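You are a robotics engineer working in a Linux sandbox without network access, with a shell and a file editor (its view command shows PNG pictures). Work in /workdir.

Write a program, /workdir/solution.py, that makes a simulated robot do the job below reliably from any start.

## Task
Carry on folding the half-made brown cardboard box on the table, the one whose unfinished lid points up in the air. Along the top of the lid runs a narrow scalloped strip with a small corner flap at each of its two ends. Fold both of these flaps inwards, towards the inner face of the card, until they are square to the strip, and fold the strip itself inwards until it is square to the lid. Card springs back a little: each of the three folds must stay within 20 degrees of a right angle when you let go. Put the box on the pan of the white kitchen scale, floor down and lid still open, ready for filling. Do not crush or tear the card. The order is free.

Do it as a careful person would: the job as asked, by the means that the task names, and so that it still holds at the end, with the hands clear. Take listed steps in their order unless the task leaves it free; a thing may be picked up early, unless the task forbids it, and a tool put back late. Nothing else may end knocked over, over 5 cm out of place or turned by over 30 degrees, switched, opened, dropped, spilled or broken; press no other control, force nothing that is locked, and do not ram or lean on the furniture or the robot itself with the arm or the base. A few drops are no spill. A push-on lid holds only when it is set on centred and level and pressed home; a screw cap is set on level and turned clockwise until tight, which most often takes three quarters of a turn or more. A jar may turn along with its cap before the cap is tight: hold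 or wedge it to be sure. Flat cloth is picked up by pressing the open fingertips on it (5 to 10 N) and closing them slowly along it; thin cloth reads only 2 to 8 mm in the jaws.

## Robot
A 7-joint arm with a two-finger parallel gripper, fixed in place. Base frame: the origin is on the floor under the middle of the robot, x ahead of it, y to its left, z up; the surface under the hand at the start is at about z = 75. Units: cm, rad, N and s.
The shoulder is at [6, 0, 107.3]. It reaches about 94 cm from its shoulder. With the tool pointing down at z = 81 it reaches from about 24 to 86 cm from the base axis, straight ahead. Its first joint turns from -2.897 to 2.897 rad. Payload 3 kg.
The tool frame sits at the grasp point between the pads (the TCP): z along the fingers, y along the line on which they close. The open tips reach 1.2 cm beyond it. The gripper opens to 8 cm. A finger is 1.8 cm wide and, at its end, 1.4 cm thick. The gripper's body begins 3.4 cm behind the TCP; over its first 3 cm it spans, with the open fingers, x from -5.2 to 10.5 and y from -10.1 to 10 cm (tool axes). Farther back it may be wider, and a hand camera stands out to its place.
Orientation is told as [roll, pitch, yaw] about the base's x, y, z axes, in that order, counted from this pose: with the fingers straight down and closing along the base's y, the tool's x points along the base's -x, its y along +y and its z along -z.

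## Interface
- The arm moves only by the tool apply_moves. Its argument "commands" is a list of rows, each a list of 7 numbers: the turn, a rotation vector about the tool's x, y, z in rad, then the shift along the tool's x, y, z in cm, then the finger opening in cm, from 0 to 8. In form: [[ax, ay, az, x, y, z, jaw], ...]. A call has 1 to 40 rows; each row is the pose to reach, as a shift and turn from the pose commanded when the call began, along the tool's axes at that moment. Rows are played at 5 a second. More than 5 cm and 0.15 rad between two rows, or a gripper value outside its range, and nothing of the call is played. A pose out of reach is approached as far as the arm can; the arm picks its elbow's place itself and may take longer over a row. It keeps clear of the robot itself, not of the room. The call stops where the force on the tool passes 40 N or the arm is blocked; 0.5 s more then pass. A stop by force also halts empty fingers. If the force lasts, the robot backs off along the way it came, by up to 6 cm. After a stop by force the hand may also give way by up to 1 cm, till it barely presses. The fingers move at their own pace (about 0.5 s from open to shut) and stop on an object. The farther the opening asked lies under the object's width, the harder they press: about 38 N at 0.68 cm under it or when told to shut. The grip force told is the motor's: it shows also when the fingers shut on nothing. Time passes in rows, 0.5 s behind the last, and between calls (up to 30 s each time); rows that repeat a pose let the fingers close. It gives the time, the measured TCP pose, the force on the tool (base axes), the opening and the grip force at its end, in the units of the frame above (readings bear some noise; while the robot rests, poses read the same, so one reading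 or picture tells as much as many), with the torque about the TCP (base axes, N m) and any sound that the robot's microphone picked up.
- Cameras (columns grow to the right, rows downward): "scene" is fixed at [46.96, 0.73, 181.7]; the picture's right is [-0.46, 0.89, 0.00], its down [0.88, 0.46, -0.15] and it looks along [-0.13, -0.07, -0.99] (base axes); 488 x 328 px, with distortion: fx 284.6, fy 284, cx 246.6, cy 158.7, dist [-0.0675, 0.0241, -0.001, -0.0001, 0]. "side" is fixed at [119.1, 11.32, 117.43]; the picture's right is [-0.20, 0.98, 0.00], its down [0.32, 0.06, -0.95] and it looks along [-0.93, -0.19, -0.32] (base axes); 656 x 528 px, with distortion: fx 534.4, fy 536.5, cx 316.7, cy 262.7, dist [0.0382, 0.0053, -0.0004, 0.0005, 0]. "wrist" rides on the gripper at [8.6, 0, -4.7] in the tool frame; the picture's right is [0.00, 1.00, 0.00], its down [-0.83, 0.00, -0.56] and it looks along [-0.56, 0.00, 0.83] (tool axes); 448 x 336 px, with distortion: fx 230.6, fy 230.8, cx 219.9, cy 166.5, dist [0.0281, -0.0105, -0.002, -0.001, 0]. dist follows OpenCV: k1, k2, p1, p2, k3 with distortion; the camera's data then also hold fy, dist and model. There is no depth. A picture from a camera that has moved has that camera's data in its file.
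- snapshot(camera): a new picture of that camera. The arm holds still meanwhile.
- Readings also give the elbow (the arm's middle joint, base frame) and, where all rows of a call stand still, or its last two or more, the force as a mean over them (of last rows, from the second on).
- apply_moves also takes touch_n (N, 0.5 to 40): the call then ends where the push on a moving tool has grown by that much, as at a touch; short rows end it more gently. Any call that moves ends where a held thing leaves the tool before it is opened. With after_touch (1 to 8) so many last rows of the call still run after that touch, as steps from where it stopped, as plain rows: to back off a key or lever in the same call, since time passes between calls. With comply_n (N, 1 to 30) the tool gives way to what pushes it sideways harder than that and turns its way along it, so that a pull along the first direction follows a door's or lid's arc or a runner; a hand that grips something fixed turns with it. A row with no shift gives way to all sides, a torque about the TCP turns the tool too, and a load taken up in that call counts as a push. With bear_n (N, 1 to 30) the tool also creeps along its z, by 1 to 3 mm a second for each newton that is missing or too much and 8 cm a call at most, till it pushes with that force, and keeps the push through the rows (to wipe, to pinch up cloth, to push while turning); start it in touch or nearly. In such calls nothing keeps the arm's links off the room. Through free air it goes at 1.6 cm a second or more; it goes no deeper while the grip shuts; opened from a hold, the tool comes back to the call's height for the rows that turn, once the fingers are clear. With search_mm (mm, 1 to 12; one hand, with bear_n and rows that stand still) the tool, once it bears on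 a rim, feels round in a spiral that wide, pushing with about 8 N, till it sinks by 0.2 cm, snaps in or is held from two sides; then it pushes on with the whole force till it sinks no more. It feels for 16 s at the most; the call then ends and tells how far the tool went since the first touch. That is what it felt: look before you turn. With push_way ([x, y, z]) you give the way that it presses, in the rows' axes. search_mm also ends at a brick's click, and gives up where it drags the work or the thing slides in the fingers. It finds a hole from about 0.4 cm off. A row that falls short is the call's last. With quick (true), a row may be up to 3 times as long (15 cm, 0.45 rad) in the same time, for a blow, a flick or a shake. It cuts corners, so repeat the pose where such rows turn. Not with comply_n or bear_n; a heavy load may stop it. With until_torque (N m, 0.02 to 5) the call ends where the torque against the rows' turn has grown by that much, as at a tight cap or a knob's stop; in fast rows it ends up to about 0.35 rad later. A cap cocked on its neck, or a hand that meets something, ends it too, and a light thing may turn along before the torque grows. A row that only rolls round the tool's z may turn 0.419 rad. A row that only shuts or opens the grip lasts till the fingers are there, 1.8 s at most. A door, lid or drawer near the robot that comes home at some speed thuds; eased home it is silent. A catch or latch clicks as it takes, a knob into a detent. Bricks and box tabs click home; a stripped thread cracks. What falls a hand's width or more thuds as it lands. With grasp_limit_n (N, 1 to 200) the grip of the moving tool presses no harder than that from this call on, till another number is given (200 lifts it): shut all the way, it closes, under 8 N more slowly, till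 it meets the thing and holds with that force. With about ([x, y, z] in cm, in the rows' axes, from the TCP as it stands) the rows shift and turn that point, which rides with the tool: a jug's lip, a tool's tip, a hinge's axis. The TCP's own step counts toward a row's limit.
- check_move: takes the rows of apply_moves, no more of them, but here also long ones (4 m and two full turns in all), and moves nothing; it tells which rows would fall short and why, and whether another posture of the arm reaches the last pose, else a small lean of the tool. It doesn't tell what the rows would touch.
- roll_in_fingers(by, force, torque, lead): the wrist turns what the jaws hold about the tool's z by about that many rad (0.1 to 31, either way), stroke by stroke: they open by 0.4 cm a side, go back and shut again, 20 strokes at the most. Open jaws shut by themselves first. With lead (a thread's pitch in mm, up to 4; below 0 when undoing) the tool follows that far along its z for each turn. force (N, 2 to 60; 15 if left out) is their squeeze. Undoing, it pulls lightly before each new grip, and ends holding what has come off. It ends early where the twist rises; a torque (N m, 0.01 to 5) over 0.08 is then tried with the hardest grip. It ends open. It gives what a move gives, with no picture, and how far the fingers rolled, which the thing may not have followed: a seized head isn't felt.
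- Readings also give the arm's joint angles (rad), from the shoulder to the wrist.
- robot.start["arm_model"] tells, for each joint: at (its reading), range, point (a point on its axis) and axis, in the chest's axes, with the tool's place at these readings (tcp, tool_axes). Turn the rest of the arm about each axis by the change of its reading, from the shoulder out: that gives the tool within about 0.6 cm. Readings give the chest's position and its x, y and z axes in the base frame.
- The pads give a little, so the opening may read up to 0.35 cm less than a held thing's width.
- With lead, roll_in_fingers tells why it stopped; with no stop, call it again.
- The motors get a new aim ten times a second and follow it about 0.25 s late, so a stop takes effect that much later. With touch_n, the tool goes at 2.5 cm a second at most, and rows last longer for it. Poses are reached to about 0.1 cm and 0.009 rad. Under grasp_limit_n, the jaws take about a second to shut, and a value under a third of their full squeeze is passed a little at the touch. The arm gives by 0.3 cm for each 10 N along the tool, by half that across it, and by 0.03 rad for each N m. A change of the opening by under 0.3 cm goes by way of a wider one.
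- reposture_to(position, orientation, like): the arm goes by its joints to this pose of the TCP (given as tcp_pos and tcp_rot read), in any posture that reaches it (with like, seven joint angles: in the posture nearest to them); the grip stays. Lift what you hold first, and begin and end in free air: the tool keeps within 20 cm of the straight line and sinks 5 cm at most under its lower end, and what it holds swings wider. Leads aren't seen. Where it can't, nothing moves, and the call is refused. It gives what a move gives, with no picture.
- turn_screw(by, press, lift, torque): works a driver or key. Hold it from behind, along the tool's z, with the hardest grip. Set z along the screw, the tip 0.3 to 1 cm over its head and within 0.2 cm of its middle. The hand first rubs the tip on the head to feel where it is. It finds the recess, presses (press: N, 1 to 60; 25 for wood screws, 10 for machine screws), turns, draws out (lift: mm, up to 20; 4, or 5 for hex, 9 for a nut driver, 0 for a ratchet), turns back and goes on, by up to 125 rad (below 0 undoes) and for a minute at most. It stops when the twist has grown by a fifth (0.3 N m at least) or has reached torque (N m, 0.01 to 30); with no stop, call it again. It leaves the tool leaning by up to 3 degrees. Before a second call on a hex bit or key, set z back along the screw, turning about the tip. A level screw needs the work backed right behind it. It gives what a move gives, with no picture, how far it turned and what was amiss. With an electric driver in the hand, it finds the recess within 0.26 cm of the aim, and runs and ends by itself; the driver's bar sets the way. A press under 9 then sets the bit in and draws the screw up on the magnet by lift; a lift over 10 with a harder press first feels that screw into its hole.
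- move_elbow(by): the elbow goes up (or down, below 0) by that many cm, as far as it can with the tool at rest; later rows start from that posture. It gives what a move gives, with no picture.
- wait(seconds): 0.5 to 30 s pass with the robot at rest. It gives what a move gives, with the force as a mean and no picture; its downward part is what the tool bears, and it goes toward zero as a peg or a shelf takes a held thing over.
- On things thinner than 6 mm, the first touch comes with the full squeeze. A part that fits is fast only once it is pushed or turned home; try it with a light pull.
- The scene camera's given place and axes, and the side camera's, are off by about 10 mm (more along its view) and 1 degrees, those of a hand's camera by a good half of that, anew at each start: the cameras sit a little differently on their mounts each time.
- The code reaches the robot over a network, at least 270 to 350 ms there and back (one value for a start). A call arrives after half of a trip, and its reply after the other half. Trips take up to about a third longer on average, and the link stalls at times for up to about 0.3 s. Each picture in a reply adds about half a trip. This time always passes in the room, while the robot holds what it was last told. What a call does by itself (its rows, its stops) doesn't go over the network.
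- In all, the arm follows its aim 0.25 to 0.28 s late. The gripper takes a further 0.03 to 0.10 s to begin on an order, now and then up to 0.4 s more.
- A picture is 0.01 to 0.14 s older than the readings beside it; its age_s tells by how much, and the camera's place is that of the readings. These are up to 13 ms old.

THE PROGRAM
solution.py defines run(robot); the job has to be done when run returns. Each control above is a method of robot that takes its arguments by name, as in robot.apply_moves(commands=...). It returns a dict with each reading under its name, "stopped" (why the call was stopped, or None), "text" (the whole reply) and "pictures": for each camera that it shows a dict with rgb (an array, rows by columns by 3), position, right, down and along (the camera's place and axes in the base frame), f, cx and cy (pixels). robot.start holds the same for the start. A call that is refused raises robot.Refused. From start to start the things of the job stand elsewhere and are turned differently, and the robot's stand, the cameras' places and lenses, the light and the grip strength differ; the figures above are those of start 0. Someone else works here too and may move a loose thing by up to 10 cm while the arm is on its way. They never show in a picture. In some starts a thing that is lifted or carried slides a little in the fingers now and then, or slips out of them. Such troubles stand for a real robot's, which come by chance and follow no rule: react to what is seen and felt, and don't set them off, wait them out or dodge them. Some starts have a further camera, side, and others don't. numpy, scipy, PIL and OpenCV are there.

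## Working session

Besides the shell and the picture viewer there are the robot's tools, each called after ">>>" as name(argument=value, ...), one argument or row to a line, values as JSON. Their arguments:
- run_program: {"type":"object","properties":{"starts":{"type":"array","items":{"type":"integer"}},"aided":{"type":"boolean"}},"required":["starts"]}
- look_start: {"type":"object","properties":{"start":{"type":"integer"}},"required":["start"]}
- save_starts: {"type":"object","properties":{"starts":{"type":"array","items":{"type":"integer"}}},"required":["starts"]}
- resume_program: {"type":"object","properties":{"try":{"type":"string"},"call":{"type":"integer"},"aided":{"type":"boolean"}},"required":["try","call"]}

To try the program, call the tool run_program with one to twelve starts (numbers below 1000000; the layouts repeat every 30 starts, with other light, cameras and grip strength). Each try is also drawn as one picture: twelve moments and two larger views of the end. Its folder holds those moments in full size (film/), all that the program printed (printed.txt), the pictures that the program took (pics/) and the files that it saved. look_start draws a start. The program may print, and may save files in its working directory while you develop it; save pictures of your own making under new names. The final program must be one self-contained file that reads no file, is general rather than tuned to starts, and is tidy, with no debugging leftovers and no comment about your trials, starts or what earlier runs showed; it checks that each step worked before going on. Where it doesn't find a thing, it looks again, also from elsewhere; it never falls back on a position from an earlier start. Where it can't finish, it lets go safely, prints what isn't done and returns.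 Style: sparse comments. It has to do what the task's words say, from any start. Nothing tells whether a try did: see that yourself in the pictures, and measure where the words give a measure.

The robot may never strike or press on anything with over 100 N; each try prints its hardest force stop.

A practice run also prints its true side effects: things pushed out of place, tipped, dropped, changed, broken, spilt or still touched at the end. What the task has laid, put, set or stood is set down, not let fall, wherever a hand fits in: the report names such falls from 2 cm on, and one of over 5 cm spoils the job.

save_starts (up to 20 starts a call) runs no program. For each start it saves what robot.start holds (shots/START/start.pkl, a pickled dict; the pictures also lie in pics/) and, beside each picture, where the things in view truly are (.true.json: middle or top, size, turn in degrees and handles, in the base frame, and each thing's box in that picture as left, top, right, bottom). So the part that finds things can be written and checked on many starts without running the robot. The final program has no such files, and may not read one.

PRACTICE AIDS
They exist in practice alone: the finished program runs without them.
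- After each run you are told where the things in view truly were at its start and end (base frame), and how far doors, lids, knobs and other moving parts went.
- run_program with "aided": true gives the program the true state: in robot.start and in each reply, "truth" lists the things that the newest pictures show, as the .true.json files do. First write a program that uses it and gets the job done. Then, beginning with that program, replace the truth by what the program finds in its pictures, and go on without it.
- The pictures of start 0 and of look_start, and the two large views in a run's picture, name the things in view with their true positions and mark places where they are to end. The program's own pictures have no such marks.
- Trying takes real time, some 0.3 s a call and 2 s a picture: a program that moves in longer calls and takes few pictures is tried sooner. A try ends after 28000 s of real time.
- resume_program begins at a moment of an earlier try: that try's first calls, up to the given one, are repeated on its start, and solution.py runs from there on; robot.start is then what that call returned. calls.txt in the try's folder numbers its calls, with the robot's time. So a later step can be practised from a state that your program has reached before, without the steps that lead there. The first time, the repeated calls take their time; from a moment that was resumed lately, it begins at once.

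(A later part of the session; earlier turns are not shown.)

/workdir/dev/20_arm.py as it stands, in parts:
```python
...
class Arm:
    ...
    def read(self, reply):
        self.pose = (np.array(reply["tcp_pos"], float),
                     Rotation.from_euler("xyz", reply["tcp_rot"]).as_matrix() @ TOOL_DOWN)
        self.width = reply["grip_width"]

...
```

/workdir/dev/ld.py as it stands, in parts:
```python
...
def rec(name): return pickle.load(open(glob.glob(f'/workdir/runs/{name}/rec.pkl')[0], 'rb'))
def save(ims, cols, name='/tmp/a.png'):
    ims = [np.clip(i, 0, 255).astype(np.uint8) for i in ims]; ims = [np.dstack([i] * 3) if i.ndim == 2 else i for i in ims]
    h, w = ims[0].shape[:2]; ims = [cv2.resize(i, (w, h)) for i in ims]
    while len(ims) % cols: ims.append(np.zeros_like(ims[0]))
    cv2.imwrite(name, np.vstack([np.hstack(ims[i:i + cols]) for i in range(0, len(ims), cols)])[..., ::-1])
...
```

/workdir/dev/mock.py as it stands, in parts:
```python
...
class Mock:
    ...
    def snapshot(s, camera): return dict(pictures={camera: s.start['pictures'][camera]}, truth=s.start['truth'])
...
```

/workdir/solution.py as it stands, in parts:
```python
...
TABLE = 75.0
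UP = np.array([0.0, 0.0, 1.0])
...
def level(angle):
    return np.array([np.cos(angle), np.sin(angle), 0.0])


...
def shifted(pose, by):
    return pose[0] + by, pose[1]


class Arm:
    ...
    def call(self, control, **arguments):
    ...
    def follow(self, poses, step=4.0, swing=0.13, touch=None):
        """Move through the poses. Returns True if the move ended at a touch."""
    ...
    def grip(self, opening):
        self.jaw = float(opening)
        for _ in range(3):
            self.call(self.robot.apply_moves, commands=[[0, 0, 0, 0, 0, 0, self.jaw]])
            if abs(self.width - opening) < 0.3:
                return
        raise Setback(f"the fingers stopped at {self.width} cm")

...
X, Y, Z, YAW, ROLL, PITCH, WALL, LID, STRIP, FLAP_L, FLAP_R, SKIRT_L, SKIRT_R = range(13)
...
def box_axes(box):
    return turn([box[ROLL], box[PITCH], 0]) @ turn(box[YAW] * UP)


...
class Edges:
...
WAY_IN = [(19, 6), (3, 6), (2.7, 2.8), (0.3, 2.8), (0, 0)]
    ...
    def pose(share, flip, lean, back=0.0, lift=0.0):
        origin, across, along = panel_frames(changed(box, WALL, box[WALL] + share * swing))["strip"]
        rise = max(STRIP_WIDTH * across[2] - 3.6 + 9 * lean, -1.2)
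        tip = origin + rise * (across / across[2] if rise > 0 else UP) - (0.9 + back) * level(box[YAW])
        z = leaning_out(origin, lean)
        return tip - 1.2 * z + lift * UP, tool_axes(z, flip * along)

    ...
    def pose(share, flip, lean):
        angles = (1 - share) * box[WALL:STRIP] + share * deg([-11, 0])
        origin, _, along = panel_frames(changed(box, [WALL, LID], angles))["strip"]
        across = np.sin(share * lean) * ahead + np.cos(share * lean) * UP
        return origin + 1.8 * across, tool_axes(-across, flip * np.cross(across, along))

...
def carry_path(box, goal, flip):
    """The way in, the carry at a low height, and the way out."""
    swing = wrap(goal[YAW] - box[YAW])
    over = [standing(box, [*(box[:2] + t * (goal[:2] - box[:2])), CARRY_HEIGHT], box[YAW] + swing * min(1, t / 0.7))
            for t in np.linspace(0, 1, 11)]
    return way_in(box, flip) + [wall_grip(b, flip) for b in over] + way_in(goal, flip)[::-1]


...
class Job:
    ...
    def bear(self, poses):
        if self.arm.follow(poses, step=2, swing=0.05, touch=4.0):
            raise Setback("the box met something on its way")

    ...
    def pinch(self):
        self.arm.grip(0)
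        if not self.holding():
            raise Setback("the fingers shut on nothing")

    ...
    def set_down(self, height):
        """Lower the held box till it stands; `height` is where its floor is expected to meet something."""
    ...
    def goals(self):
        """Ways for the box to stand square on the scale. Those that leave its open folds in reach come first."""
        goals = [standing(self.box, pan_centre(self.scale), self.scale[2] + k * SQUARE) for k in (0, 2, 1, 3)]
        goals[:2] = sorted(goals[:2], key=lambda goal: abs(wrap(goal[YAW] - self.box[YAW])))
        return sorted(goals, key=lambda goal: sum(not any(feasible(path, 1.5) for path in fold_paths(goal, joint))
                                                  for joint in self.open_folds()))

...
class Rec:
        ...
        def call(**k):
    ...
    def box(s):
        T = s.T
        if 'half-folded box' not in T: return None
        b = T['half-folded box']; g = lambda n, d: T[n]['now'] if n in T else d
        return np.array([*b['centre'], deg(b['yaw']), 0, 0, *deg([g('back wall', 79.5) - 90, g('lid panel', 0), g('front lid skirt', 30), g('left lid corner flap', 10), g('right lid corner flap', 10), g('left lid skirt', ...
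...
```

```bash
cd /workdir && ls runs | tail -30; ls runs/060_start31; cat runs/060_start31/printed.txt | cut -c1-250 | head -120; cat dev/dbg.py dev/ld.py dev/mk.sh dev/exp.py dev/mkexp.py
```

```text
046_start20
047_start21
047_start22
047_start23
047_start24
047_start26
047_start27
047_start28
047_start29
048_start28
049_start28
050_start28
051_start28
052_start28
053_start28
054_start28
055_start18
055_start19
055_start26
055_start28
056_start28
057_start28
058_start28
059_start28
060_start30
060_start31
060_start33
060_start34
060_start35
060_start36
calls.txt
film
film.png
pics
printed.txt
rec.pkl
solution.py
S 6 -10 0 29 10 9  m 0.83
S 21 -6 3 30 9 10  m 0.80
S 39 -5 2 29 9 90  m 0.83
  pinch 50 0.05
S 61 -6 2 30 90 89  m 0.86
S 75 -12 17 82 90 90  m 0.85
  scale 81 None
  down 93 83.25
Looking again, as the box met something on its way.
S 108 -100 5 84 90 90  m 0.81
Looking again, as the box is not where it was.
S 120 -99 5 84 90 90  m 0.83
Looking again, as the box is not where it was.
S 132 -99 5 84 90 90  m 0.81
Looking again, as the box is not where it was.
S 144 -99 5 84 90 90  m 0.82
  pinch 154 0.05
S 178 -97 18 64 90 92  m 0.62
  pinch 188 0.03
Looking again, as the fingers shut on nothing.
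S 204 -92 9 79 89 91  m 0.62
Not done: raising the lid, which has fallen back.


import pickle, time, sys
np.set_printoptions(precision=2, suppress=True, linewidth=200)
class Rec:
    def __init__(s, robot):
        s.r = robot; s.start = robot.start; s.Refused = robot.Refused; s.T = {}; s.log = []; s.n = 0; s.last = None; s.o = robot.start; s.note(robot.start, 'start'); s.job = None
    def note(s, o, name):
        for t in o.get('truth') or []: s.T[t['name']] = dict(t, n=s.n)
        if 't' in o: s.o = o
        if s.T:
            cur = np.array([*s.T.get('half-folded box', {}).get('centre', [0, 0, 0]), *s.T.get('kitchen scale pan', {}).get('top', [0, 0, 0])])
            if s.last is not None and np.abs(cur - s.last).max() > 1.5 and s.o.get('grip_width', 8) > 1: print('  # moved', s.n, name, 't', s.o.get('t'), s.last, '->', cur, 'tcp', s.o.get('tcp_pos'))
            s.last = cur
        if o.get('stopped') and 'as much as was asked' not in o['stopped']: print('  # stopped', s.n, 't', o.get('t'), o['stopped'], 'w', o.get('grip_width'))
        return o
    def __getattr__(s, n):
        def call(**k):
            s.n += 1
            o = s.note(getattr(s.r, n)(**k), n)
            if n == 'snapshot':
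                j = s.job; fr = sys._getframe(2)
                s.log.append(dict(n=s.n, tag=fr.f_code.co_name + '<' + fr.f_back.f_code.co_name + '<' + fr.f_back.f_back.f_code.co_name, cam=k['camera'], pic=o['pictures'][k['camera']], pose=j.arm.pose, width=j.arm.width,
                                  box=s.box(), scale=s.scale(), est=j.box, est_scale=j.scale, mount=j.mount, MI=j.mount_information))
            if n == 'check_move' and 'fall short' in o['text']: print('  # check', o['text'][:150])
            return o
        return call
    def scale(s):
        p = s.T.get('kitchen scale pan')
        return p and np.array([*p['top'][:2], deg(p['yaw'] - 90)])
    def box(s):
        T = s.T
        if 'half-folded box' not in T: return None
        b = T['half-folded box']; g = lambda n, d: T[n]['now'] if n in T else d
        return np.array([*b['centre'], deg(b['yaw']), 0, 0, *deg([g('back wall', 79.5) - 90, g('lid panel', 0), g('front lid skirt', 30), g('left lid corner flap', 10), g('right lid corner flap', 10), g('left lid skirt', 0), g('right lid skirt', 0)])])
def _show(b): return '%s yaw %.0f tilt %s ang %s' % (b[:3].round(1), np.degrees(wrap(b[3])), np.degrees(b[4:6]).round(0), np.degrees(b[6:11]).round(0))
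def _hook(name, after):
    plain = getattr(Job, name)
    def f(self, *a):
        try: out = plain(self, *a)
        except Exception as e:
            after(self, a, e); raise
        after(self, a, out); return out
    setattr(Job, name, f)
def _survey(j, a, out):
    if isinstance(out, Exception): return
    t = j.robot.box(); e = ''
    if t is not None: d = j.box - t; e = 'err %.1f %.0f' % (np.abs(d[:3]).max(), np.abs(np.degrees(d[8:11])).max())
    print('S', j.robot.n, *np.degrees(j.box[6:11]).round().astype(int), e, 'm %.2f' % min(outline_match(v, j.box, j.mount) for v in j.views))
_hook('survey', _survey)
_hook('pinch', lambda j, a, o: j.arm.width < .08 and print('  pinch', j.robot.n, j.arm.width))
_hook('locate_scale', lambda j, a, o: print('  scale', j.robot.n, None if j.scale is None or j.robot.scale() is None else np.linalg.norm((j.scale - j.robot.scale())[:2]).round(1)))
_hook('set_down', lambda j, a, o: print('  down', j.robot.n, j.arm.pose[0][2].round(2)))
_hook('scale_is_under', lambda j, a, o: print('  hover', j.robot.n, o, j.robot.T and (j.robot.T['half-folded box']['tilt'], j.robot.T['half-folded box']['foot_top_z']), j.robot.o['grip_width'], j.robot.o['finger_force']))
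_plain_run = run
def run(robot):
    r = Rec(robot); init = Job.__init__
    def f(self, robot): init(self, robot); r.job = self
    Job.__init__ = f
    try: _plain_run(r)
    finally:
        Job.__init__ = init
        pickle.dump(dict(start=dict(robot.start), log=r.log), open('rec.pkl', 'wb'))
_rec_init = Rec.__init__
def _init(s, robot):
    _rec_init(s, robot)
    if 'scene' not in (robot.start.get('pictures') or {}):
        o = s.note(robot.snapshot(camera='scene'), 's'); s.start = dict(robot.wait(seconds=.5), pictures=o['pictures'])
Rec.__init__ = _init
import pickle, json, glob, sys, os, numpy as np, cv2
np.set_printoptions(precision=2, suppress=True, linewidth=200)
for f in sorted(glob.glob('/workdir/dev/[1-5][0-9]_*.py')): exec(compile(open(f).read(), f, 'exec'))
def shot(n):
    d = pickle.load(open(f'/workdir/shots/{n}/start.pkl', 'rb')); T = {}
    for f in glob.glob(f'/workdir/shots/{n}/pics/*.true.json'):
        for t in json.load(open(f))['things']: T[t['name']] = t
    b = T['half-folded box']; v = np.array(T['right lid corner flap']['handles'][0]) - T['left lid corner flap']['handles'][0]
    yaw = deg(b['yaw']); yaw += np.clip(wrap(bearing(v) - np.pi / 2 - yaw), -.008, .008)
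    return d, T, half_made(*b['centre'][:2], yaw)
def rec(name): return pickle.load(open(glob.glob(f'/workdir/runs/{name}/rec.pkl')[0], 'rb'))
def save(ims, cols, name='/tmp/a.png'):
    ims = [np.clip(i, 0, 255).astype(np.uint8) for i in ims]; ims = [np.dstack([i] * 3) if i.ndim == 2 else i for i in ims]
    h, w = ims[0].shape[:2]; ims = [cv2.resize(i, (w, h)) for i in ims]
    while len(ims) % cols: ims.append(np.zeros_like(ims[0]))
    cv2.imwrite(name, np.vstack([np.hstack(ims[i:i + cols]) for i in range(0, len(ims), cols)])[..., ::-1])
M0 = np.zeros(6)
#!/bin/bash
cd /workdir/dev
if [ "$1" = dbg ]; then cat [1-5][0-9]_*.py dbg.py > ../solution.py; else cat [1-5][0-9]_*.py > ../solution.py; fi
python3 -c "compile(open('/workdir/solution.py').read(),'s','exec')"; wc -l ../solution.py

_survey_plain = Job.survey
def _s(self):
    if self.box is None:
        self.robot.snapshot(camera='wrist')
        self.mount, self.mount_information = np.array([0.004653911898424336, -0.2738764716404231, -0.27195633756341636, 0.00329124444971421, -0.002904210102205672, -0.0018235944154075929]), np.array([[1661.1807587993367, -248.57140560557454, 6.168339574771644, 4973.213633976131, 49950.27872258778, 5152.406052666046], [-248.5714056055676, 1113.7642405678118, 192.41971168257248, -34549.637895640146, -6239.075825301675, 114.25790206554277], [6.168339574771861, 192.41971168257223, 164.15587778387354, -7756.348428476346, 56.86921337997, -64.30677943508923], [4973.21363397607, -34549.63789564013, -7756.3484284763545, 1186592.1816441533, 130174.5944416126, 861.4034558488329], [49950.278722587725, -6239.075825301821, 56.869213379987215, 130174.59444161225, 1577988.2461398493, 201404.1451724568], [5152.406052666044, 114.2579020655263, -64.30677943508427, 861.4034558485203, 201404.14517245648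, 53674.5207586886]])
        self.box = self.robot.box(); self.scale = self.robot.scale()
    _survey_plain(self)
Job.survey = _s
exec(open('ld.py').read())
e=rec(sys.argv[1])['log'][-1]
open('exp.py','w').write(f'''
_survey_plain = Job.survey
def _s(self):
    if self.box is None:
        self.robot.snapshot(camera='wrist')
        self.mount, self.mount_information = np.array({e['mount'].tolist()}), np.array({e['MI'].tolist()})
        self.box = changed(self.robot.box(), [WALL, LID], deg([-12, 12]))
    _survey_plain(self)
Job.survey = _s
''')
```

View /workdir/runs/060_start31/film.png

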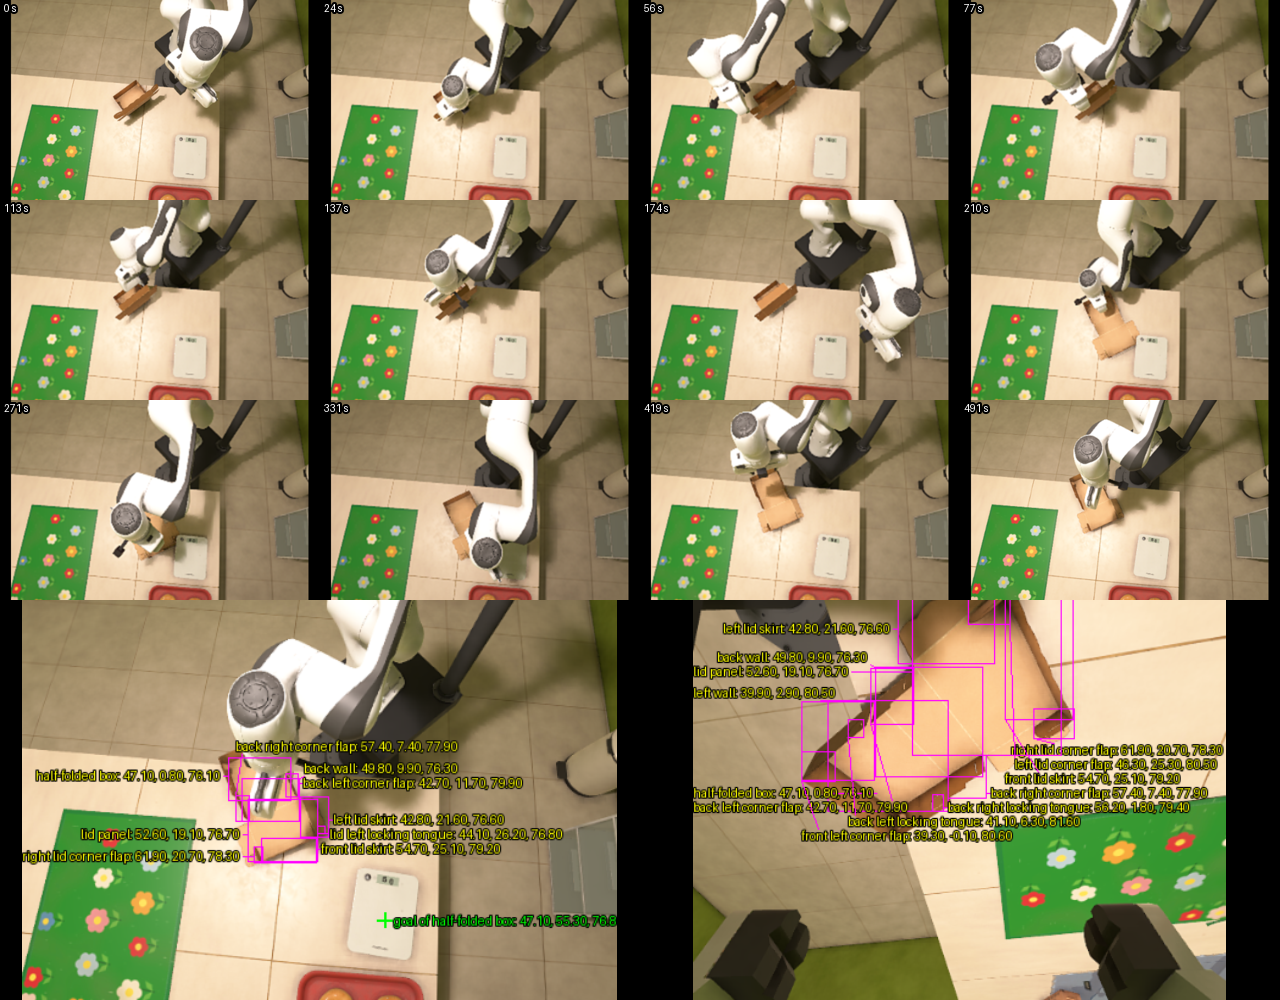

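```bash
cd /workdir && sed -n 74,110p runs/060_start31/calls.txt | cut -c1-260; ls runs/060_start31/pics | head -80; ls runs/060_start31/film
```

```text
74 157.6 s reposture_to
75 157.9 s snapshot
76 164.9 s reposture_to
77 165.2 s snapshot
78 169.6 s reposture_to
79 169.9 s snapshot
80 174.3 s reposture_to
81 174.7 s snapshot
82 179.4 s reposture_to
83 183.4 s reposture_to
84 184.6 s apply_moves
85 184.9 s check_move
86 185.2 s snapshot
87 192.6 s apply_moves
88 193.1 s snapshot
89 197.6 s apply_moves
90 199.0 s apply_moves
91 201.2 s apply_moves
92 206.0 s apply_moves
93 207.8 s apply_moves
94 209.4 s apply_moves
95 213.3 s apply_moves
96 214.5 s apply_moves
97 217.0 s reposture_to
98 217.3 s snapshot
99 221.9 s reposture_to
100 222.2 s snapshot
101 226.3 s reposture_to
102 226.6 s snapshot
103 236.2 s reposture_to
104 236.6 s snapshot
105 240.7 s reposture_to
106 241.0 s snapshot
107 244.8 s reposture_to
108 245.1 s snapshot
109 254.3 s reposture_to
110 256.2 s apply_moves
000_scene.json
000_scene.png
000_side.json
000_side.png
000_wrist.json
000_wrist.png
002_wrist.json
002_wrist.png
005_wrist.json
005_wrist.png
007_wrist.json
007_wrist.png
012_wrist.json
012_wrist.png
022_wrist.json
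022_wrist.png
025_wrist.json
025_wrist.png
027_wrist.json
027_wrist.png
032_wrist.json
032_wrist.png
034_wrist.json
034_wrist.png
045_wrist.json
045_wrist.png
048_wrist.json
048_wrist.png
050_wrist.json
050_wrist.png
055_wrist.json
055_wrist.png
057_wrist.json
057_wrist.png
072_wrist.json
072_wrist.png
074_wrist.json
074_wrist.png
077_wrist.json
077_wrist.png
081_wrist.json
081_wrist.png
089_wrist.json
089_wrist.png
092_wrist.json
092_wrist.png
094_wrist.json
094_wrist.png
097_wrist.json
097_wrist.png
099_wrist.json
099_wrist.png
102_wrist.json
102_wrist.png
108_wrist.json
108_wrist.png
110_wrist.json
110_wrist.png
122_wrist.json
122_wrist.png
125_wrist.json
125_wrist.png
127_wrist.json
127_wrist.png
130_wrist.json
130_wrist.png
132_wrist.json
132_wrist.png
134_wrist.json
134_wrist.png
139_wrist.json
139_wrist.png
143_wrist.json
143_wrist.png
145_wrist.json
145_wrist.png
148_wrist.json
148_wrist.png
152_wrist.json
152_wrist.png
00_0s.png
01_24s.png
02_56s.png
03_77s.png
04_113s.png
05_137s.png
06_174s.png
07_210s.png
08_271s.png
09_331s.png
10_419s.png
11_491s.png
```

```bash
cd /workdir/dev && python3 - <<'E'
exec(open('ld.py').read())
r=rec('060_start31')
ims=[]
for e in r['log']:
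    if 70<=e['n']<=102:
        print(e['n'],e['tag'],e['pose'][0], None if e['est'] is None else np.degrees(e['est'][6:11]).round(), e['est'][:3])
        if e['n'] in (73,75,86,88,98): ims.append(e['pic']['rgb'])
ims.append(cv2.imread('/workdir/runs/060_start31/film/07_210s.png')[...,::-1])
save(ims,3)
E
```

```text
71 look_round<survey<f [ 47.2   16.77 110.19] [-12.  13.  84.  90.  89.] [50.51  9.1  74.9 ]
73 look_round<survey<f [ 47.88   7.77 110.23] [-12.  13.  84.  90.  89.] [50.51  9.1  74.9 ]
75 look_round<survey<f [ 55.95  12.17 110.19] [-12.  13.  84.  90.  89.] [50.51  9.1  74.9 ]
77 look_round<locate_scale<f [ 54.4   56.16 114.12] [-12.  17.  82.  90.  90.] [50.49  9.07 74.95]
79 look_round<locate_scale<f [ 46.71  39.27 109.58] [-12.  17.  82.  90.  90.] [50.49  9.07 74.95]
81 look_round<locate_scale<f [ 34.06  53.73 110.48] [-12.  17.  82.  90.  90.] [50.49  9.07 74.95]
86 confirm_box<place<work [50.63 -2.77 99.72] [-12.  17.  82.  90.  90.] [50.49  9.07 74.95]
88 confirm_box<place<work [50.48 -3.24 84.09] [-12.  17.  82.  90.  90.] [50.49  9.07 74.95]
98 look_round<survey<f [ 56.24  20.7  110.26] [-12.  17.  82.  90.  90.] [50.14 17.27 74.95]
100 look_round<survey<f [ 49.05  15.28 110.25] [-12.  17.  82.  90.  90.] [50.14 17.27 74.95]
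102 look_round<survey<f [ 46.98  24.16 110.24] [-12.  17.  82.  90.  90.] [50.14 17.27 74.95]
```

View /tmp/a.png

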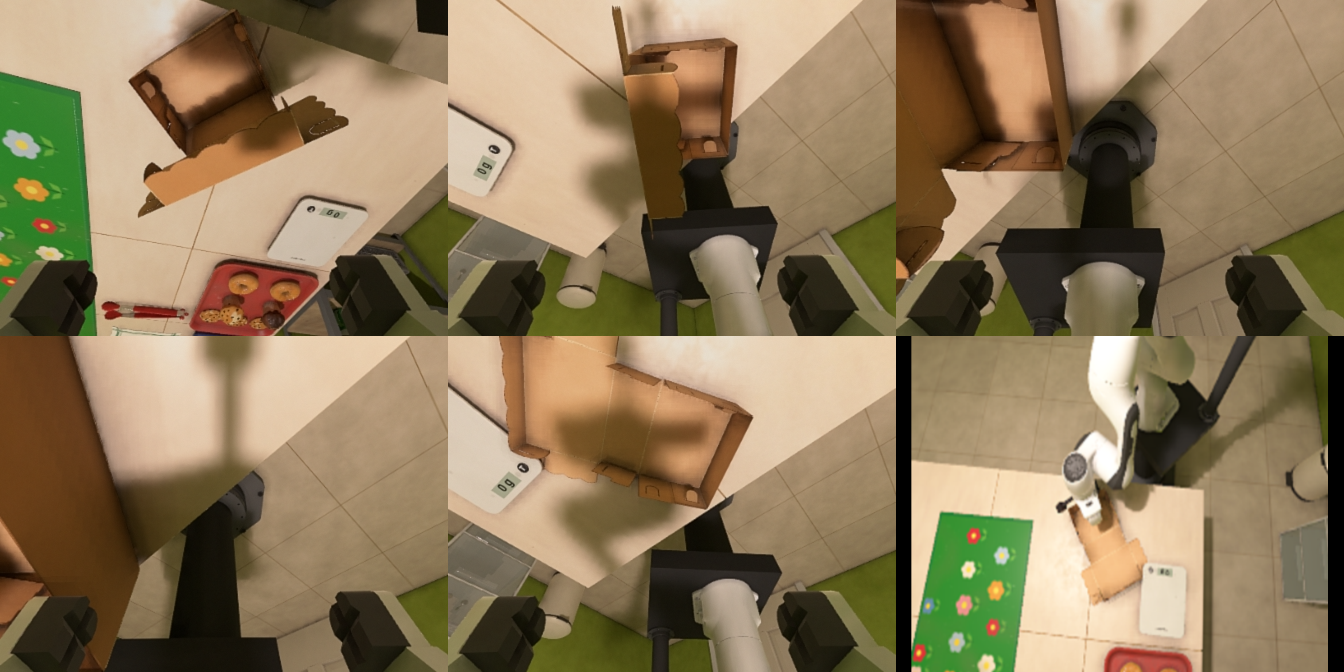

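```bash
cd /workdir/dev && cat exp2.py; echo ------; cat exp3.py; echo -----; cat ../runs/059_start28/printed.txt | cut -c1-220 | head -60; ls ../shots | tr '\n' ' '; python3 - <<'E'
import json,glob
for f in glob.glob('/workdir/shots/1/pics/*scene.true.json'):
    for t in json.load(open(f))['things']: print({k:v for k,v in t.items() if k!='box'})
E
```

```text
def run(robot):
    r = Rec(robot); j = Job(r); r.job = j; arm = j.arm
    j.box = np.array([56.90618780167423, 12.996597145479797, 74.92068992685229, 0.6775901693854632, -0.0064785030608278974, 0.005185768321923715, -0.22579907963714077, 0.2520444999119795, 1.4557107664931423, 1.5462582060748127, 1.5630318421483902, -0.002916970250877959, 0.0021176708772247567]); j.scale = np.array([36.75000000000001, 51.050000000000004, 3.9493506945470713])
    goal = j.goals()[0]
    flip = np.sign(arm.pose[1][:,1] @ level(j.box[YAW]))
    path = carry_path(j.box, goal, flip); carry = path[len(WAY_IN):-len(WAY_IN)]
    def show(tag):
        o = r.o; b = r.box(); rel = box_axes(b).T @ (arm.pose[0] - b[:3])
        print(tag, np.degrees(b[6:9]).round(1), r.T['half-folded box'].get('tilt'), r.T['half-folded box'].get('foot_top_z'), rel.round(1), o['t'], o['grip_width'], o['finger_force'])
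    if np.linalg.norm(arm.pose[0] - path[len(WAY_IN)-1][0]) > .5: j.approach(path[2:len(WAY_IN)])
    arm.jaw = 0.0
    arm.call(r.apply_moves, commands=[[0]*7], grasp_limit_n=GRIP)
    r.snapshot(camera='side'); show('pinch')
    arm.follow(carry[:1], step=0.5); show('lift')
    for k, p in enumerate(carry[1:]):
        j.bear([p]); show(k)
------

def _raise(self):
    arm = self.arm; r = self.robot
    path = arm.choose(raising_paths(self.box), jaw=7)
    self.confirm_box(); self.approach(path[1:2]); self.pinch()
    r.snapshot(camera='side'); b0 = r.box()
    for k in range(2, len(path), 5):
        arm.follow(path[k:k+5]); b = r.box()
        print(k, np.degrees(b[6:9]).round(), r.T['half-folded box'].get('tilt'), (box_axes(b0).T @ (b[:3]-b0[:3])).round(1), r.T['half-folded box'].get('foot_top_z'))
    self.let_go(); print(np.degrees(r.box()[6:9]).round())
    raise NotFound('test')
Job.raise_lid = _raise
_work = Job.work
def _w(self):
    self.survey(); arm = self.arm; b = self.box
    o, across, along = panel_frames(b)['strip']; ahead = level(b[YAW])
    start = (o + 7 * ahead + 0.2 * UP, tool_axes(-UP, along))
    arm.choose([[shifted(s, 6 * UP), s] for s in (start, (start[0], tool_axes(-UP, -along)))], jaw=0)
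    p = (start[0], arm.pose[1]); arm.follow([p, shifted(p, -8 * ahead - 0.6 * UP), shifted(p, -14 * ahead - 3.5 * UP)], step=1); arm.follow([shifted(arm.pose, 8 * UP)])
    print('knocked', self.robot.n)
    return _work(self)
Job.work = _w
-----
S 7 -13 13 81 89 89 err 0.1 1 m 0.92
knocked 12
S 26 -90 -9 82 90 89 err 0.1 1 m 0.77
2 [-98.  14.  85.] 3 [ 1.3 -0.2 -0.9] [76.8, 77.7]
7 [-83.  15.  75.] 1 [ 1.3 -0.3 -1.3] [76.8, 77.1]
12 [-74.  16.  69.] 1 [ 1.2 -0.1 -1.2] [76.8, 77.2]
17 [-69.  14.  65.] 4 [ 1.8 -0.1 -0.8] [76.8, 78.0]
22 [-66.  13.  62.] 8 [ 3.  -0.2 -0.4] [76.8, 78.9]
27 [-66.  12.  62.] 13 [ 4.6 -0.1  0.1] [76.8, 79.8]
32 [-70.  12.  63.] 21 [ 6.9 -0.2  0.3] [76.2, 80.8]
37 [-68.  10.  62.] 25 [ 8.8 -0.3 -0.2] [75.3, 80.6]
42 [-43.  10.  49.] 11 [ 8.9 -0.  -0.9] [76.0, 78.7]
47 [-22.  10.  39.] 2 [ 9.1 -0.2 -1.2] [76.7, 77.3]
52 [-17.  20.  26.] 1 [ 8.9 -0.  -1.2] [76.8, 77.1]
57 [-8. 21. 15.] 1 [ 9.  -0.1 -1.3] [76.8, 77.1]
62 [-12.  14.  25.] 2 [ 9.  -0.2 -1.2] [76.6, 77.5]
67 [-19.  13.  30.] 5 [ 8.8 -0.2 -1.1] [76.5, 77.8]
[-83.  13.  32.]
Stopping, as test.
Not done: raising the lid, which has fallen back.
0 1 10 11 12 13 14 15 16 17 18 19 2 20 21 22 23 24 25 26 27 28 29 3 4 5 6 7 8 9 {'name': 'right lid corner flap', 'centre': [61.2, 16.8, 95.9], 'handles': [[62.5, 16.5, 95.9]], 'moves': 'turns', 'axis': [0.01, 0.33, -0.94], 'pivot': [59.0, 17.2, 96.1], 'now': 10.0, 'shut_open': [90.0, 0.0]}
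{'name': 'left lid corner flap', 'centre': [40.5, 17.3, 95.9], 'handles': [[39.1, 17.1, 95.9]], 'moves': 'turns', 'axis': [-0.01, -0.33, 0.94], 'pivot': [42.6, 17.6, 96.1], 'now': 10.0, 'shut_open': [90.0, 0.0]}
{'name': 'front lid skirt', 'centre': [50.8, 17.4, 96.0], 'handles': [[50.8, 17.0, 97.3]], 'moves': 'turns', 'axis': [1.0, -0.02, 0.0], 'pivot': [50.9, 18.1, 94.0], 'now': 30.0, 'shut_open': [90.0, 0.0]}
{'name': 'half-folded box', 'centre': [50.6, 8.6, 75.0], 'size': [12.0, 16.0, 0.1], 'yaw': -91.0, 'tilt': 0, 'foot_top_z': [75.0, 75.1]}
{'name': 'kitchen scale pan', 'top': [47.7, 54.8, 76.8], 'size': [14.6, 14.0], 'yaw': -45.0}
{'name': 'lid left locking tongue', 'centre': [40.2, 18.1, 92.2], 'moves': 'turns', 'axis': [0.0, -0.18, -0.98], 'pivot': [39.1, 18.1, 92.2], 'now': -0.0, 'shut_open': [11.0, 0.0]}
{'name': 'kitchen scale tare button', 'centre': [44.3, 43.6, 76.9], 'handles': [[44.3, 43.6, 77.1]], 'moves': 'slides', 'axis': [0.0, 0.0, -1.0], 'now': -0.0, 'shut_open': [0.0, 0.2]}
{'name': 'left lid skirt', 'centre': [40.3, 17.2, 87.5], 'handles': [[39.0, 17.3, 88.0]], 'moves': 'turns', 'axis': [0.0, 0.18, 0.98], 'pivot': [42.5, 17.2, 88.0], 'now': -0.0, 'shut_open': [90.0, 0.0]}
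{'name': 'kitchen scale', 'centre': [46.5, 53.5, 75.9], 'size': [17.0, 22.0, 1.8], 'yaw': -45.0, 'tilt': 0, 'foot_top_z': [75.0, 76.8]}
{'name': 'lid panel', 'centre': [50.8, 17.0, 88.0], 'handles': [[50.9, 18.0, 93.2]], 'moves': 'turns', 'axis': [1.0, -0.02, 0.0], 'pivot': [50.8, 15.9, 81.9], 'now': -0.0, 'shut_open': [90.0, 0.0]}
```

```bash
cd /workdir/dev && cat > mkexp2.py <<'E'
exec(open('ld.py').read())
e=[x for x in rec(sys.argv[1])['log'] if x['n']<=int(sys.argv[2])][-1]
open('exp2.py','w').write(f'''
def run(robot):
    r = Rec(robot); j = Job(r); r.job = j; arm = j.arm
    j.box = np.array({e['est'].tolist()}); j.scale = np.array({e['est_scale'].tolist()})
    j.mount, j.mount_information = np.array({e['mount'].tolist()}), np.array({e['MI'].tolist()})
    goal = j.goals()[0]
    flip = np.sign(arm.pose[1][:,1] @ level(j.box[YAW]))
    path = carry_path(j.box, goal, flip); carry = path[len(WAY_IN):-len(WAY_IN)]
    def show(tag):
        r.snapshot(camera='scene'); r.snapshot(camera='side') if SIDE else 0
        o = r.o; b = r.box(); rel = box_axes(b).T @ (arm.pose[0] - b[:3])
        print(tag, np.degrees(b[6:9]).round(1), r.T['half-folded box'].get('tilt'), r.T['half-folded box'].get('foot_top_z'), rel.round(1), o['t'], o['grip_width'], o['finger_force'], o['wrist_force'], o['wrist_torque'])
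    arm.jaw = 0.0
    EXPERIMENT(j, r, arm, carry, show)
''')
E
python3 mkexp2.py 060_start31 88; ./mk.sh dbg; cat exp2.py >> ../solution.py; cat >> ../solution.py <<'E'
SIDE=True
def EXPERIMENT(j, r, arm, carry, show):
    show('pinch')
    arm.follow(carry[:1], step=0.5); show('lift')
    for k, p in enumerate(carry[1:4]):
        j.bear([p]); show(k)
E
```

```text
1179 ../solution.py
```

>>> resume_program(
  try="060_start31",
  call=90,
  aided=true,
)

```text
start 31: the program crashed; ended at 207 s after 11 calls; force stops 0; side effects: half box front is still touched; picture: runs/061_start31/film.png
truly, at the start (base frame, cm): right lid corner flap middle [61.2, 16.8, 95.9], turned to 10.0 degrees (shut 90.0, open 0.0); left lid corner flap middle [40.5, 17.3, 95.9], turned to 10.0 degrees (shut 90.0, open 0.0); front lid skirt middle [50.8, 17.4, 96.0], turned to 30.0 degrees (shut 90.0, open 0.0); half-folded box middle [50.6, 8.6, 75.0], turned -91.0 degrees; kitchen scale pan top [47.7, 54.8, 76.8], turned -45.0 degrees; lid left locking tongue middle [40.2, 18.1, 92.2], turned to -0.0 degrees (shut 11.0, open 0.0); left lid skirt middle [40.3, 17.2, 87.5], turned to -0.0 degrees (shut 90.0, open 0.0); lid panel middle [50.8, 17.0, 88.0], turned to -0.0 degrees (shut 90.0, open 0.0); lid right locking tongue middle [61.5, 17.6, 92.2], turned to -0.0 degrees (shut 11.0, open 0.0); right lid skirt middle [61.3, 16.7, 87.5], turned to -0.0 degrees (shut 90.0, open 0.0); back left locking tongue middle [42.7, 12.3, 79.4], turned to 0.0 degrees (shut 25.0, open 0.0); back left corner flap middle [43.0, 12.8, 78.8], turned to 93.0 degrees (shut 90.0, open 0.0); kitchen scale tare button middle [44.2, 43.6, 76.9], slid to -0.0 (shut 0.0, open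 0.2); back wall middle [50.8, 15.3, 78.5], turned to 79.5 degrees (shut 90.0, open 0.0)
truly, at the end (base frame, cm): right lid corner flap middle [63.1, 37.7, 77.5], turned to 89.9 degrees (shut 90.0, open 0.0); left lid corner flap middle [47.0, 41.2, 77.5], turned to 89.5 degrees (shut 90.0, open 0.0); front lid skirt middle [55.5, 41.5, 77.2], turned to 83.0 degrees (shut 90.0, open 0.0); half-folded box middle [50.3, 17.3, 78.3], turned -102.0 degrees; kitchen scale pan top [47.6, 55.3, 76.8], turned -46.0 degrees; front wall middle [49.0, 11.4, 81.7], turned to 89.9 degrees (shut 90.0, open 0.0); front left locking tongue middle [42.3, 15.5, 82.8], turned to 25.0 degrees (shut 25.0, open 0.0); front right locking tongue middle [56.8, 12.3, 82.8], turned to 25.0 degrees (shut 25.0, open 0.0); front left corner flap middle [42.0, 16.0, 81.8], turned to 90.0 degrees (shut 90.0, open 0.0); front right corner flap middle [57.3, 12.6, 81.7], turned to 90.0 degrees (shut 90.0, open 0.0); left wall middle [42.5, 19.0, 81.6], turned to 90.0 degrees (shut 90.0, open 0.0); right wall middle [58.1, 15.6, 81.5], turned to 90.0 degrees (shut 90.0, open 0.0); back left locking tongue middle [43.2, 22.4, 82.7], turned to 0.0 degrees (shut 25.0, open 0.0); back right locking tongue middle [58.9, 19.0, 82.6], turned to -0.0 degrees (shut 25.0, open 0.0); back wall middle [52.2, 26.2, 76.6], turned to -26.4 degrees (shut 90.0, open 0.0); back left corner flap middle [44.9, 28.9, 79.1], turned to 93.0 degrees (shut 90.0, open 0.0)
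truly, parts that move: right lid corner flap turns from 90 (shut) to 0 (open) degrees: 10 at the start, 9.9 to 90.9 on the way, 89.9 at the end; left lid corner flap turns from 90 (shut) to 0 (open) degrees: 10 at the start, 10 to 90 on the way, 89.5 at the end; front lid skirt turns from 90 (shut) to 0 (open) degrees: 30 at the start, 28 to 91.2 on the way, 83 at the end; lid left locking tongue turns from 11 (shut) to 0 (open) degrees: -0 at the start, -0 to -0 on the way, 0 at the end; left lid skirt turns from 90 (shut) to 0 (open) degrees: -0 at the start, -0 to -0 on the way, -0 at the end; lid panel turns from 90 (shut) to 0 (open) degrees: -0 at the start, -0 to 23.4 on the way, 16.4 at the end; lid right locking tongue turns from 11 (shut) to 0 (open) degrees: -0 at the start, -0 to -0 on the way, 0 at the end; right lid skirt turns from 90 (shut) to 0 (open) degrees: -0 at the start, -0 to -0 on the way, -0 at the end
pinch [-10.5   0.   82.8] 0 [75.0, 75.1] [ 6.  -0.   5.8] 194.2 0.04 26.0 [0.2, -0.1, 0.3] [0.03, -0.01, 0.01]
lift [-107.8    0.    72.4] 0 [78.2, 78.3] [ 6.  -0.   6.1] 199.1 0.04 25.9 [0.0, -1.4, 0.8] [-0.04, 0.02, 0.05]
0 [-106.2    0.    72.6] 0 [78.1, 78.3] [ 6.  -0.1  6.1] 202.7 0.04 25.7 [-0.3, 0.4, 0.2] [-0.04, -0.03, -0.01]
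Traceback (most recent call last):
  File "solution.py", line 1193, in run
    EXPERIMENT(j, r, arm, carry, show)
    ~~~~~~~~~~^^^^^^^^^^^^^^^^^^^^^^^^
  File "solution.py", line 1199, in EXPERIMENT
    j.bear([p]); show(k)
    ~~~~~~^^^^^
  File "solution.py", line 938, in bear
    raise Setback("the box met something on its way")
<run_path>.Setback: the box met something on its way
```

```bash
cd /workdir/dev && ls ../runs/061_start31/pics ../runs/061_start31/film; python3 - <<'E'
exec(open('ld.py').read())
fs=sorted(glob.glob('/workdir/runs/061_start31/pics/*side.png'))
ims=[cv2.imread(f)[...,::-1] for f in fs[-3:]]
print(fs)
save(ims,3)
E
```

```text
../runs/061_start31/film:
00_0s.png
01_24s.png
02_35s.png
03_62s.png
04_76s.png
05_99s.png
06_118s.png
07_143s.png
08_161s.png
09_193s.png
10_196s.png
11_207s.png

../runs/061_start31/pics:
115_scene.json
115_scene.png
117_scene.json
117_scene.png
118_side.json
118_side.png
120_scene.json
120_scene.png
121_side.json
121_side.png
123_scene.json
123_scene.png
124_side.json
124_side.png
['/workdir/runs/061_start31/pics/118_side.png', '/workdir/runs/061_start31/pics/121_side.png', '/workdir/runs/061_start31/pics/124_side.png']
```

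View /tmp/a.png

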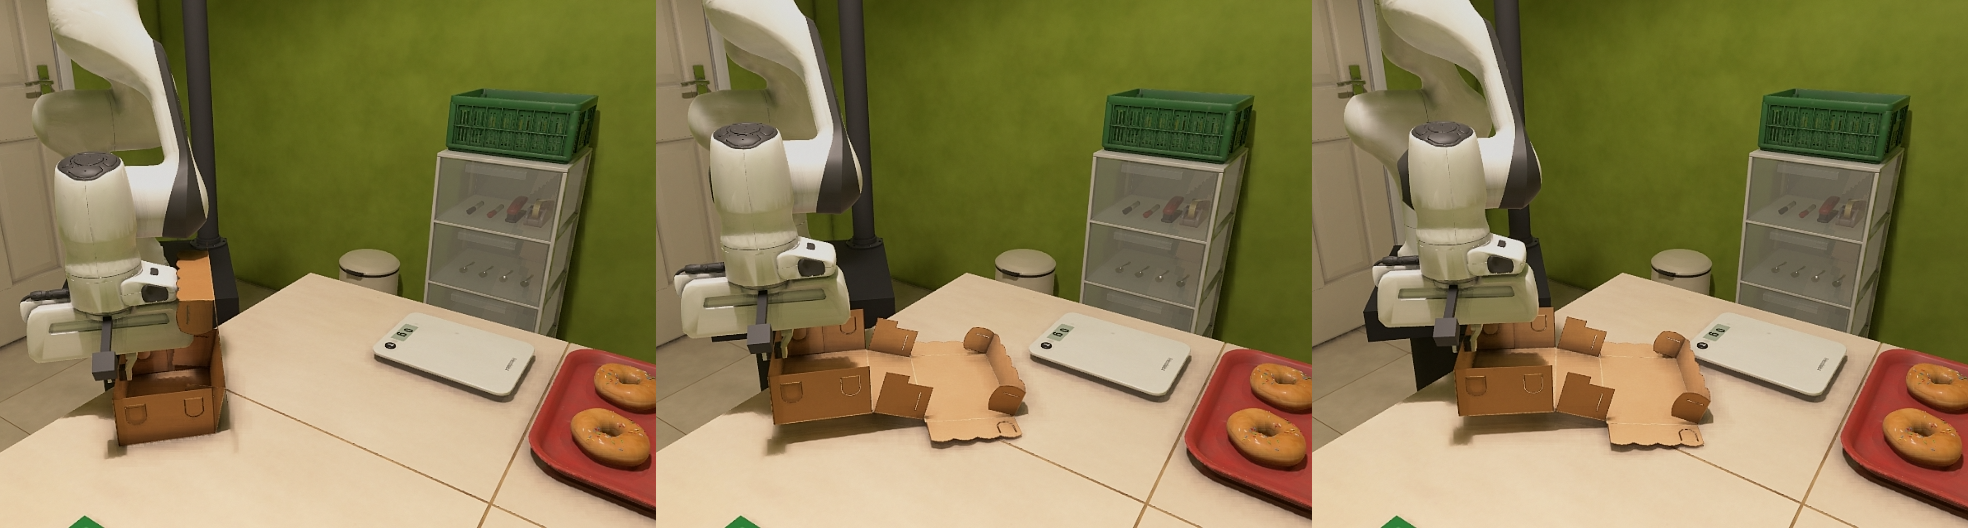

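```bash
cd /workdir/dev && ./mk.sh dbg; sed -i "s/r.snapshot(camera='scene'); r.snapshot(camera='side') if SIDE else 0/r.snapshot(camera='side')/" mkexp2.py; python3 mkexp2.py 060_start31 88; cat exp2.py >> ../solution.py; cat >> ../solution.py <<'E'
def EXPERIMENT(j, r, arm, carry, show):
    show('before')
    j.pinch()
    show('pinch')
    p0 = arm.pose
    for k in range(1, 13):
        arm.follow([shifted(p0, .3 * k * UP)], step=0.5); show(k)
E
```

```text
1179 ../solution.py
```

>>> resume_program(
  try="060_start31",
  call=89,
  aided=true,
)

```text
start 31: the program ran to its end; ended at 215 s after 29 calls; force stops 0; side effects: half box front is still touched; picture: runs/062_start31/film.png
truly, at the start (base frame, cm): right lid corner flap middle [61.2, 16.8, 95.9], turned to 10.0 degrees (shut 90.0, open 0.0); left lid corner flap middle [40.5, 17.3, 95.9], turned to 10.0 degrees (shut 90.0, open 0.0); front lid skirt middle [50.8, 17.4, 96.0], turned to 30.0 degrees (shut 90.0, open 0.0); half-folded box middle [50.6, 8.6, 75.0], turned -91.0 degrees; kitchen scale pan top [47.7, 54.8, 76.8], turned -45.0 degrees; lid left locking tongue middle [40.2, 18.1, 92.2], turned to -0.0 degrees (shut 11.0, open 0.0); left lid skirt middle [40.3, 17.2, 87.5], turned to -0.0 degrees (shut 90.0, open 0.0); lid panel middle [50.8, 17.0, 88.0], turned to -0.0 degrees (shut 90.0, open 0.0); lid right locking tongue middle [61.5, 17.6, 92.2], turned to -0.0 degrees (shut 11.0, open 0.0); right lid skirt middle [61.3, 16.7, 87.5], turned to -0.0 degrees (shut 90.0, open 0.0); back left locking tongue middle [42.7, 12.3, 79.4], turned to 0.0 degrees (shut 25.0, open 0.0); back left corner flap middle [43.0, 12.8, 78.8], turned to 93.0 degrees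 (shut 90.0, open 0.0); kitchen scale tare button middle [44.2, 43.6, 76.9], slid to -0.0 (shut 0.0, open 0.2); back wall middle [50.8, 15.3, 78.5], turned to 79.5 degrees (shut 90.0, open 0.0)
truly, at the end (base frame, cm): right lid corner flap middle [58.7, 19.0, 95.8], turned to 89.8 degrees (shut 90.0, open 0.0); left lid corner flap middle [42.3, 18.8, 95.8], turned to 89.4 degrees (shut 90.0, open 0.0); front lid skirt middle [50.5, 20.1, 97.6], turned to 75.2 degrees (shut 90.0, open 0.0); half-folded box middle [50.6, 9.0, 78.4], turned -90.0 degrees; kitchen scale pan top [47.7, 54.8, 76.8], turned -45.0 degrees; front wall middle [50.7, 3.0, 81.9], turned to 89.8 degrees (shut 90.0, open 0.0); front left locking tongue middle [43.2, 5.5, 82.9], turned to 25.0 degrees (shut 25.0, open 0.0); front right locking tongue middle [58.1, 5.6, 83.0], turned to 25.0 degrees (shut 25.0, open 0.0); front left corner flap middle [42.8, 5.9, 81.9], turned to 90.0 degrees (shut 90.0, open 0.0); front right corner flap middle [58.5, 6.0, 81.9], turned to 90.0 degrees (shut 90.0, open 0.0); left wall middle [42.6, 8.9, 81.7], turned to 90.0 degrees (shut 90.0, open 0.0); right wall middle [58.6, 9.1, 81.7], turned to 90.0 degrees (shut 90.0, open 0.0); back right locking tongue middle [58.6, 12.6, 82.9], turned to -0.0 degrees (shut 25.0, open 0.0); back left corner flap middle [42.9, 13.9, 82.6], turned to 93.0 degrees (shut 90.0, open 0.0); back right corner flap middle [58.3, 14.1, 82.6], turned to 93.0 degrees (shut 90.0, open 0.0); back wall middle [50.5, 16.5, 81.6], turned to 65.0 degrees (shut 90.0, open 0.0)
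truly, parts that move: right lid corner flap turns from 90 (shut) to 0 (open) degrees: 10 at the start, 9.9 to 90.9 on the way, 89.8 at the end; left lid corner flap turns from 90 (shut) to 0 (open) degrees: 10 at the start, 10 to 90 on the way, 89.4 at the end; front lid skirt turns from 90 (shut) to 0 (open) degrees: 30 at the start, 28 to 91.2 on the way, 75.2 at the end; lid left locking tongue turns from 11 (shut) to 0 (open) degrees: -0 at the start, -0 to -0 on the way, 0 at the end; left lid skirt turns from 90 (shut) to 0 (open) degrees: -0 at the start, -0 to -0 on the way, -0 at the end; lid panel turns from 90 (shut) to 0 (open) degrees: -0 at the start, -0 to 23.4 on the way, 16.4 at the end; lid right locking tongue turns from 11 (shut) to 0 (open) degrees: -0 at the start, -0 to -0 on the way, 0 at the end; right lid skirt turns from 90 (shut) to 0 (open) degrees: -0 at the start, -0 to -0 on the way, -0 at the end
before [-10.5   0.   83.8] 0 [75.0, 75.1] [ 5.9 -0.   5.9] 192.9 7.99 0.2 [0.2, 0.0, 0.3] [-0.04, 0.02, 0.02]
pinch [-10.5   0.   83.4] 0 [75.0, 75.2] [ 6.  -0.   5.8] 196.6 0.09 25.5 [0.5, -0.1, 0.3] [-0.02, 0.03, -0.02]
1 [-10.5   0.   83.3] 0 [75.3, 75.5] [ 6.  -0.1  5.8] 198.1 0.09 25.5 [0.8, 1.3, 0.4] [-0.03, 0.02, 0.01]
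2 [-10.5   0.   83.2] 0 [75.5, 75.7] [ 6.  -0.   5.8] 199.6 0.09 25.3 [0.4, 0.4, -0.9] [-0.04, 0.0, 0.02]
3 [-10.5   0.   83.1] 0 [75.9, 76.1] [ 6.  -0.   5.8] 201.2 0.09 25.3 [-0.1, 0.4, -0.4] [-0.02, 0.02, -0.02]
4 [-10.5   0.   83. ] 0 [76.3, 76.4] [ 6.  -0.1  5.8] 202.6 0.09 25.2 [-0.1, 0.8, 0.7] [-0.03, -0.04, 0.0]
5 [-10.5   0.   82.9] 0 [76.5, 76.6] [ 6.1 -0.1  5.8] 204.2 0.09 25.5 [-0.4, 0.5, 0.0] [-0.02, -0.03, -0.01]
6 [-10.5   0.   82.7] 0 [76.8, 76.9] [6.  0.  5.9] 205.7 0.09 25.1 [0.5, -0.5, 0.8] [-0.02, 0.02, 0.03]
7 [-10.5   0.   82.6] 0 [77.1, 77.3] [ 6.1 -0.   5.8] 207.3 0.09 25.2 [0.5, -0.1, -0.7] [0.0, 0.02, 0.01]
8 [-10.5   0.   74.8] 0 [77.2, 77.4] [ 6.  -0.   5.9] 208.7 0.47 0.0 [-0.6, -0.1, 0.4] [0.02, -0.02, -0.01]
9 [-10.5   0.   74.9] 0 [77.7, 77.8] [ 6.1 -0.   5.9] 210.3 0.07 25.5 [1.0, 0.9, 0.1] [-0.02, 0.01, 0.0]
10 [-10.5   0.   75. ] 0 [77.9, 78.0] [6.1 0.  5.9] 211.8 0.07 25.3 [-0.4, -0.5, -0.1] [-0.03, -0.04, 0.01]
11 [-10.5   0.   75.1] 0 [78.3, 78.4] [6.  0.1 5.9] 213.3 0.07 25.1 [0.4, -0.2, -0.2] [-0.05, -0.04, -0.04]
12 [-10.5   0.   75.1] 0 [78.4, 78.5] [ 6.  -0.   5.9] 214.7 0.07 25.1 [-0.5, -0.6, 0.1] [-0.01, 0.0, -0.04]
```

```bash
cd /workdir/dev && ./mk.sh dbg; python3 - <<'E'
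s=open('mkexp2.py').read()
a=s.index("    def show(tag):"); b=s.index("    arm.jaw = 0.0")
s=s[:a]+'''    def show(tag):
        r.snapshot(camera='side')
        o = r.o; b = r.box(); rel = box_axes(b).T @ (arm.pose[0] - b[:3]); T = r.T
        top = box_axes(b).T @ (T['front lid skirt']['pivot'] - b[:3])
        print(tag, 'top', top[[0, 2]].round(1), 'strip', T['front lid skirt']['now'], 'tilt', T['half-folded box'].get('tilt'), T['half-folded box'].get('foot_top_z'), rel.round(1), o['t'], o['grip_width'], o['finger_force'])
'''+s[b:]
open('mkexp2.py','w').write(s)
E
python3 mkexp2.py 060_start31 88; cat exp2.py >> ../solution.py; cat >> ../solution.py <<'E'
def EXPERIMENT(j, r, arm, carry, show):
    p0 = arm.pose
    for depth in (1.8, 0.9, 0):
        p = shifted(p0, -depth * UP)
        arm.jaw = 4.0; arm.follow([p], step=.5)
        arm.grip(0); show('pinch %s' % depth)
        arm.follow([shifted(p, 1.8 * UP)], step=0.3); show('up')
        for w in (.45,):
            arm.jaw = w
            arm.call(r.apply_moves, commands=[[0,0,0,0,0,0,w]]); show(w)
        arm.grip(0); show('shut')
        j.set_down(TABLE); arm.grip(4); show('down')
E
```

```text
1179 ../solution.py
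```

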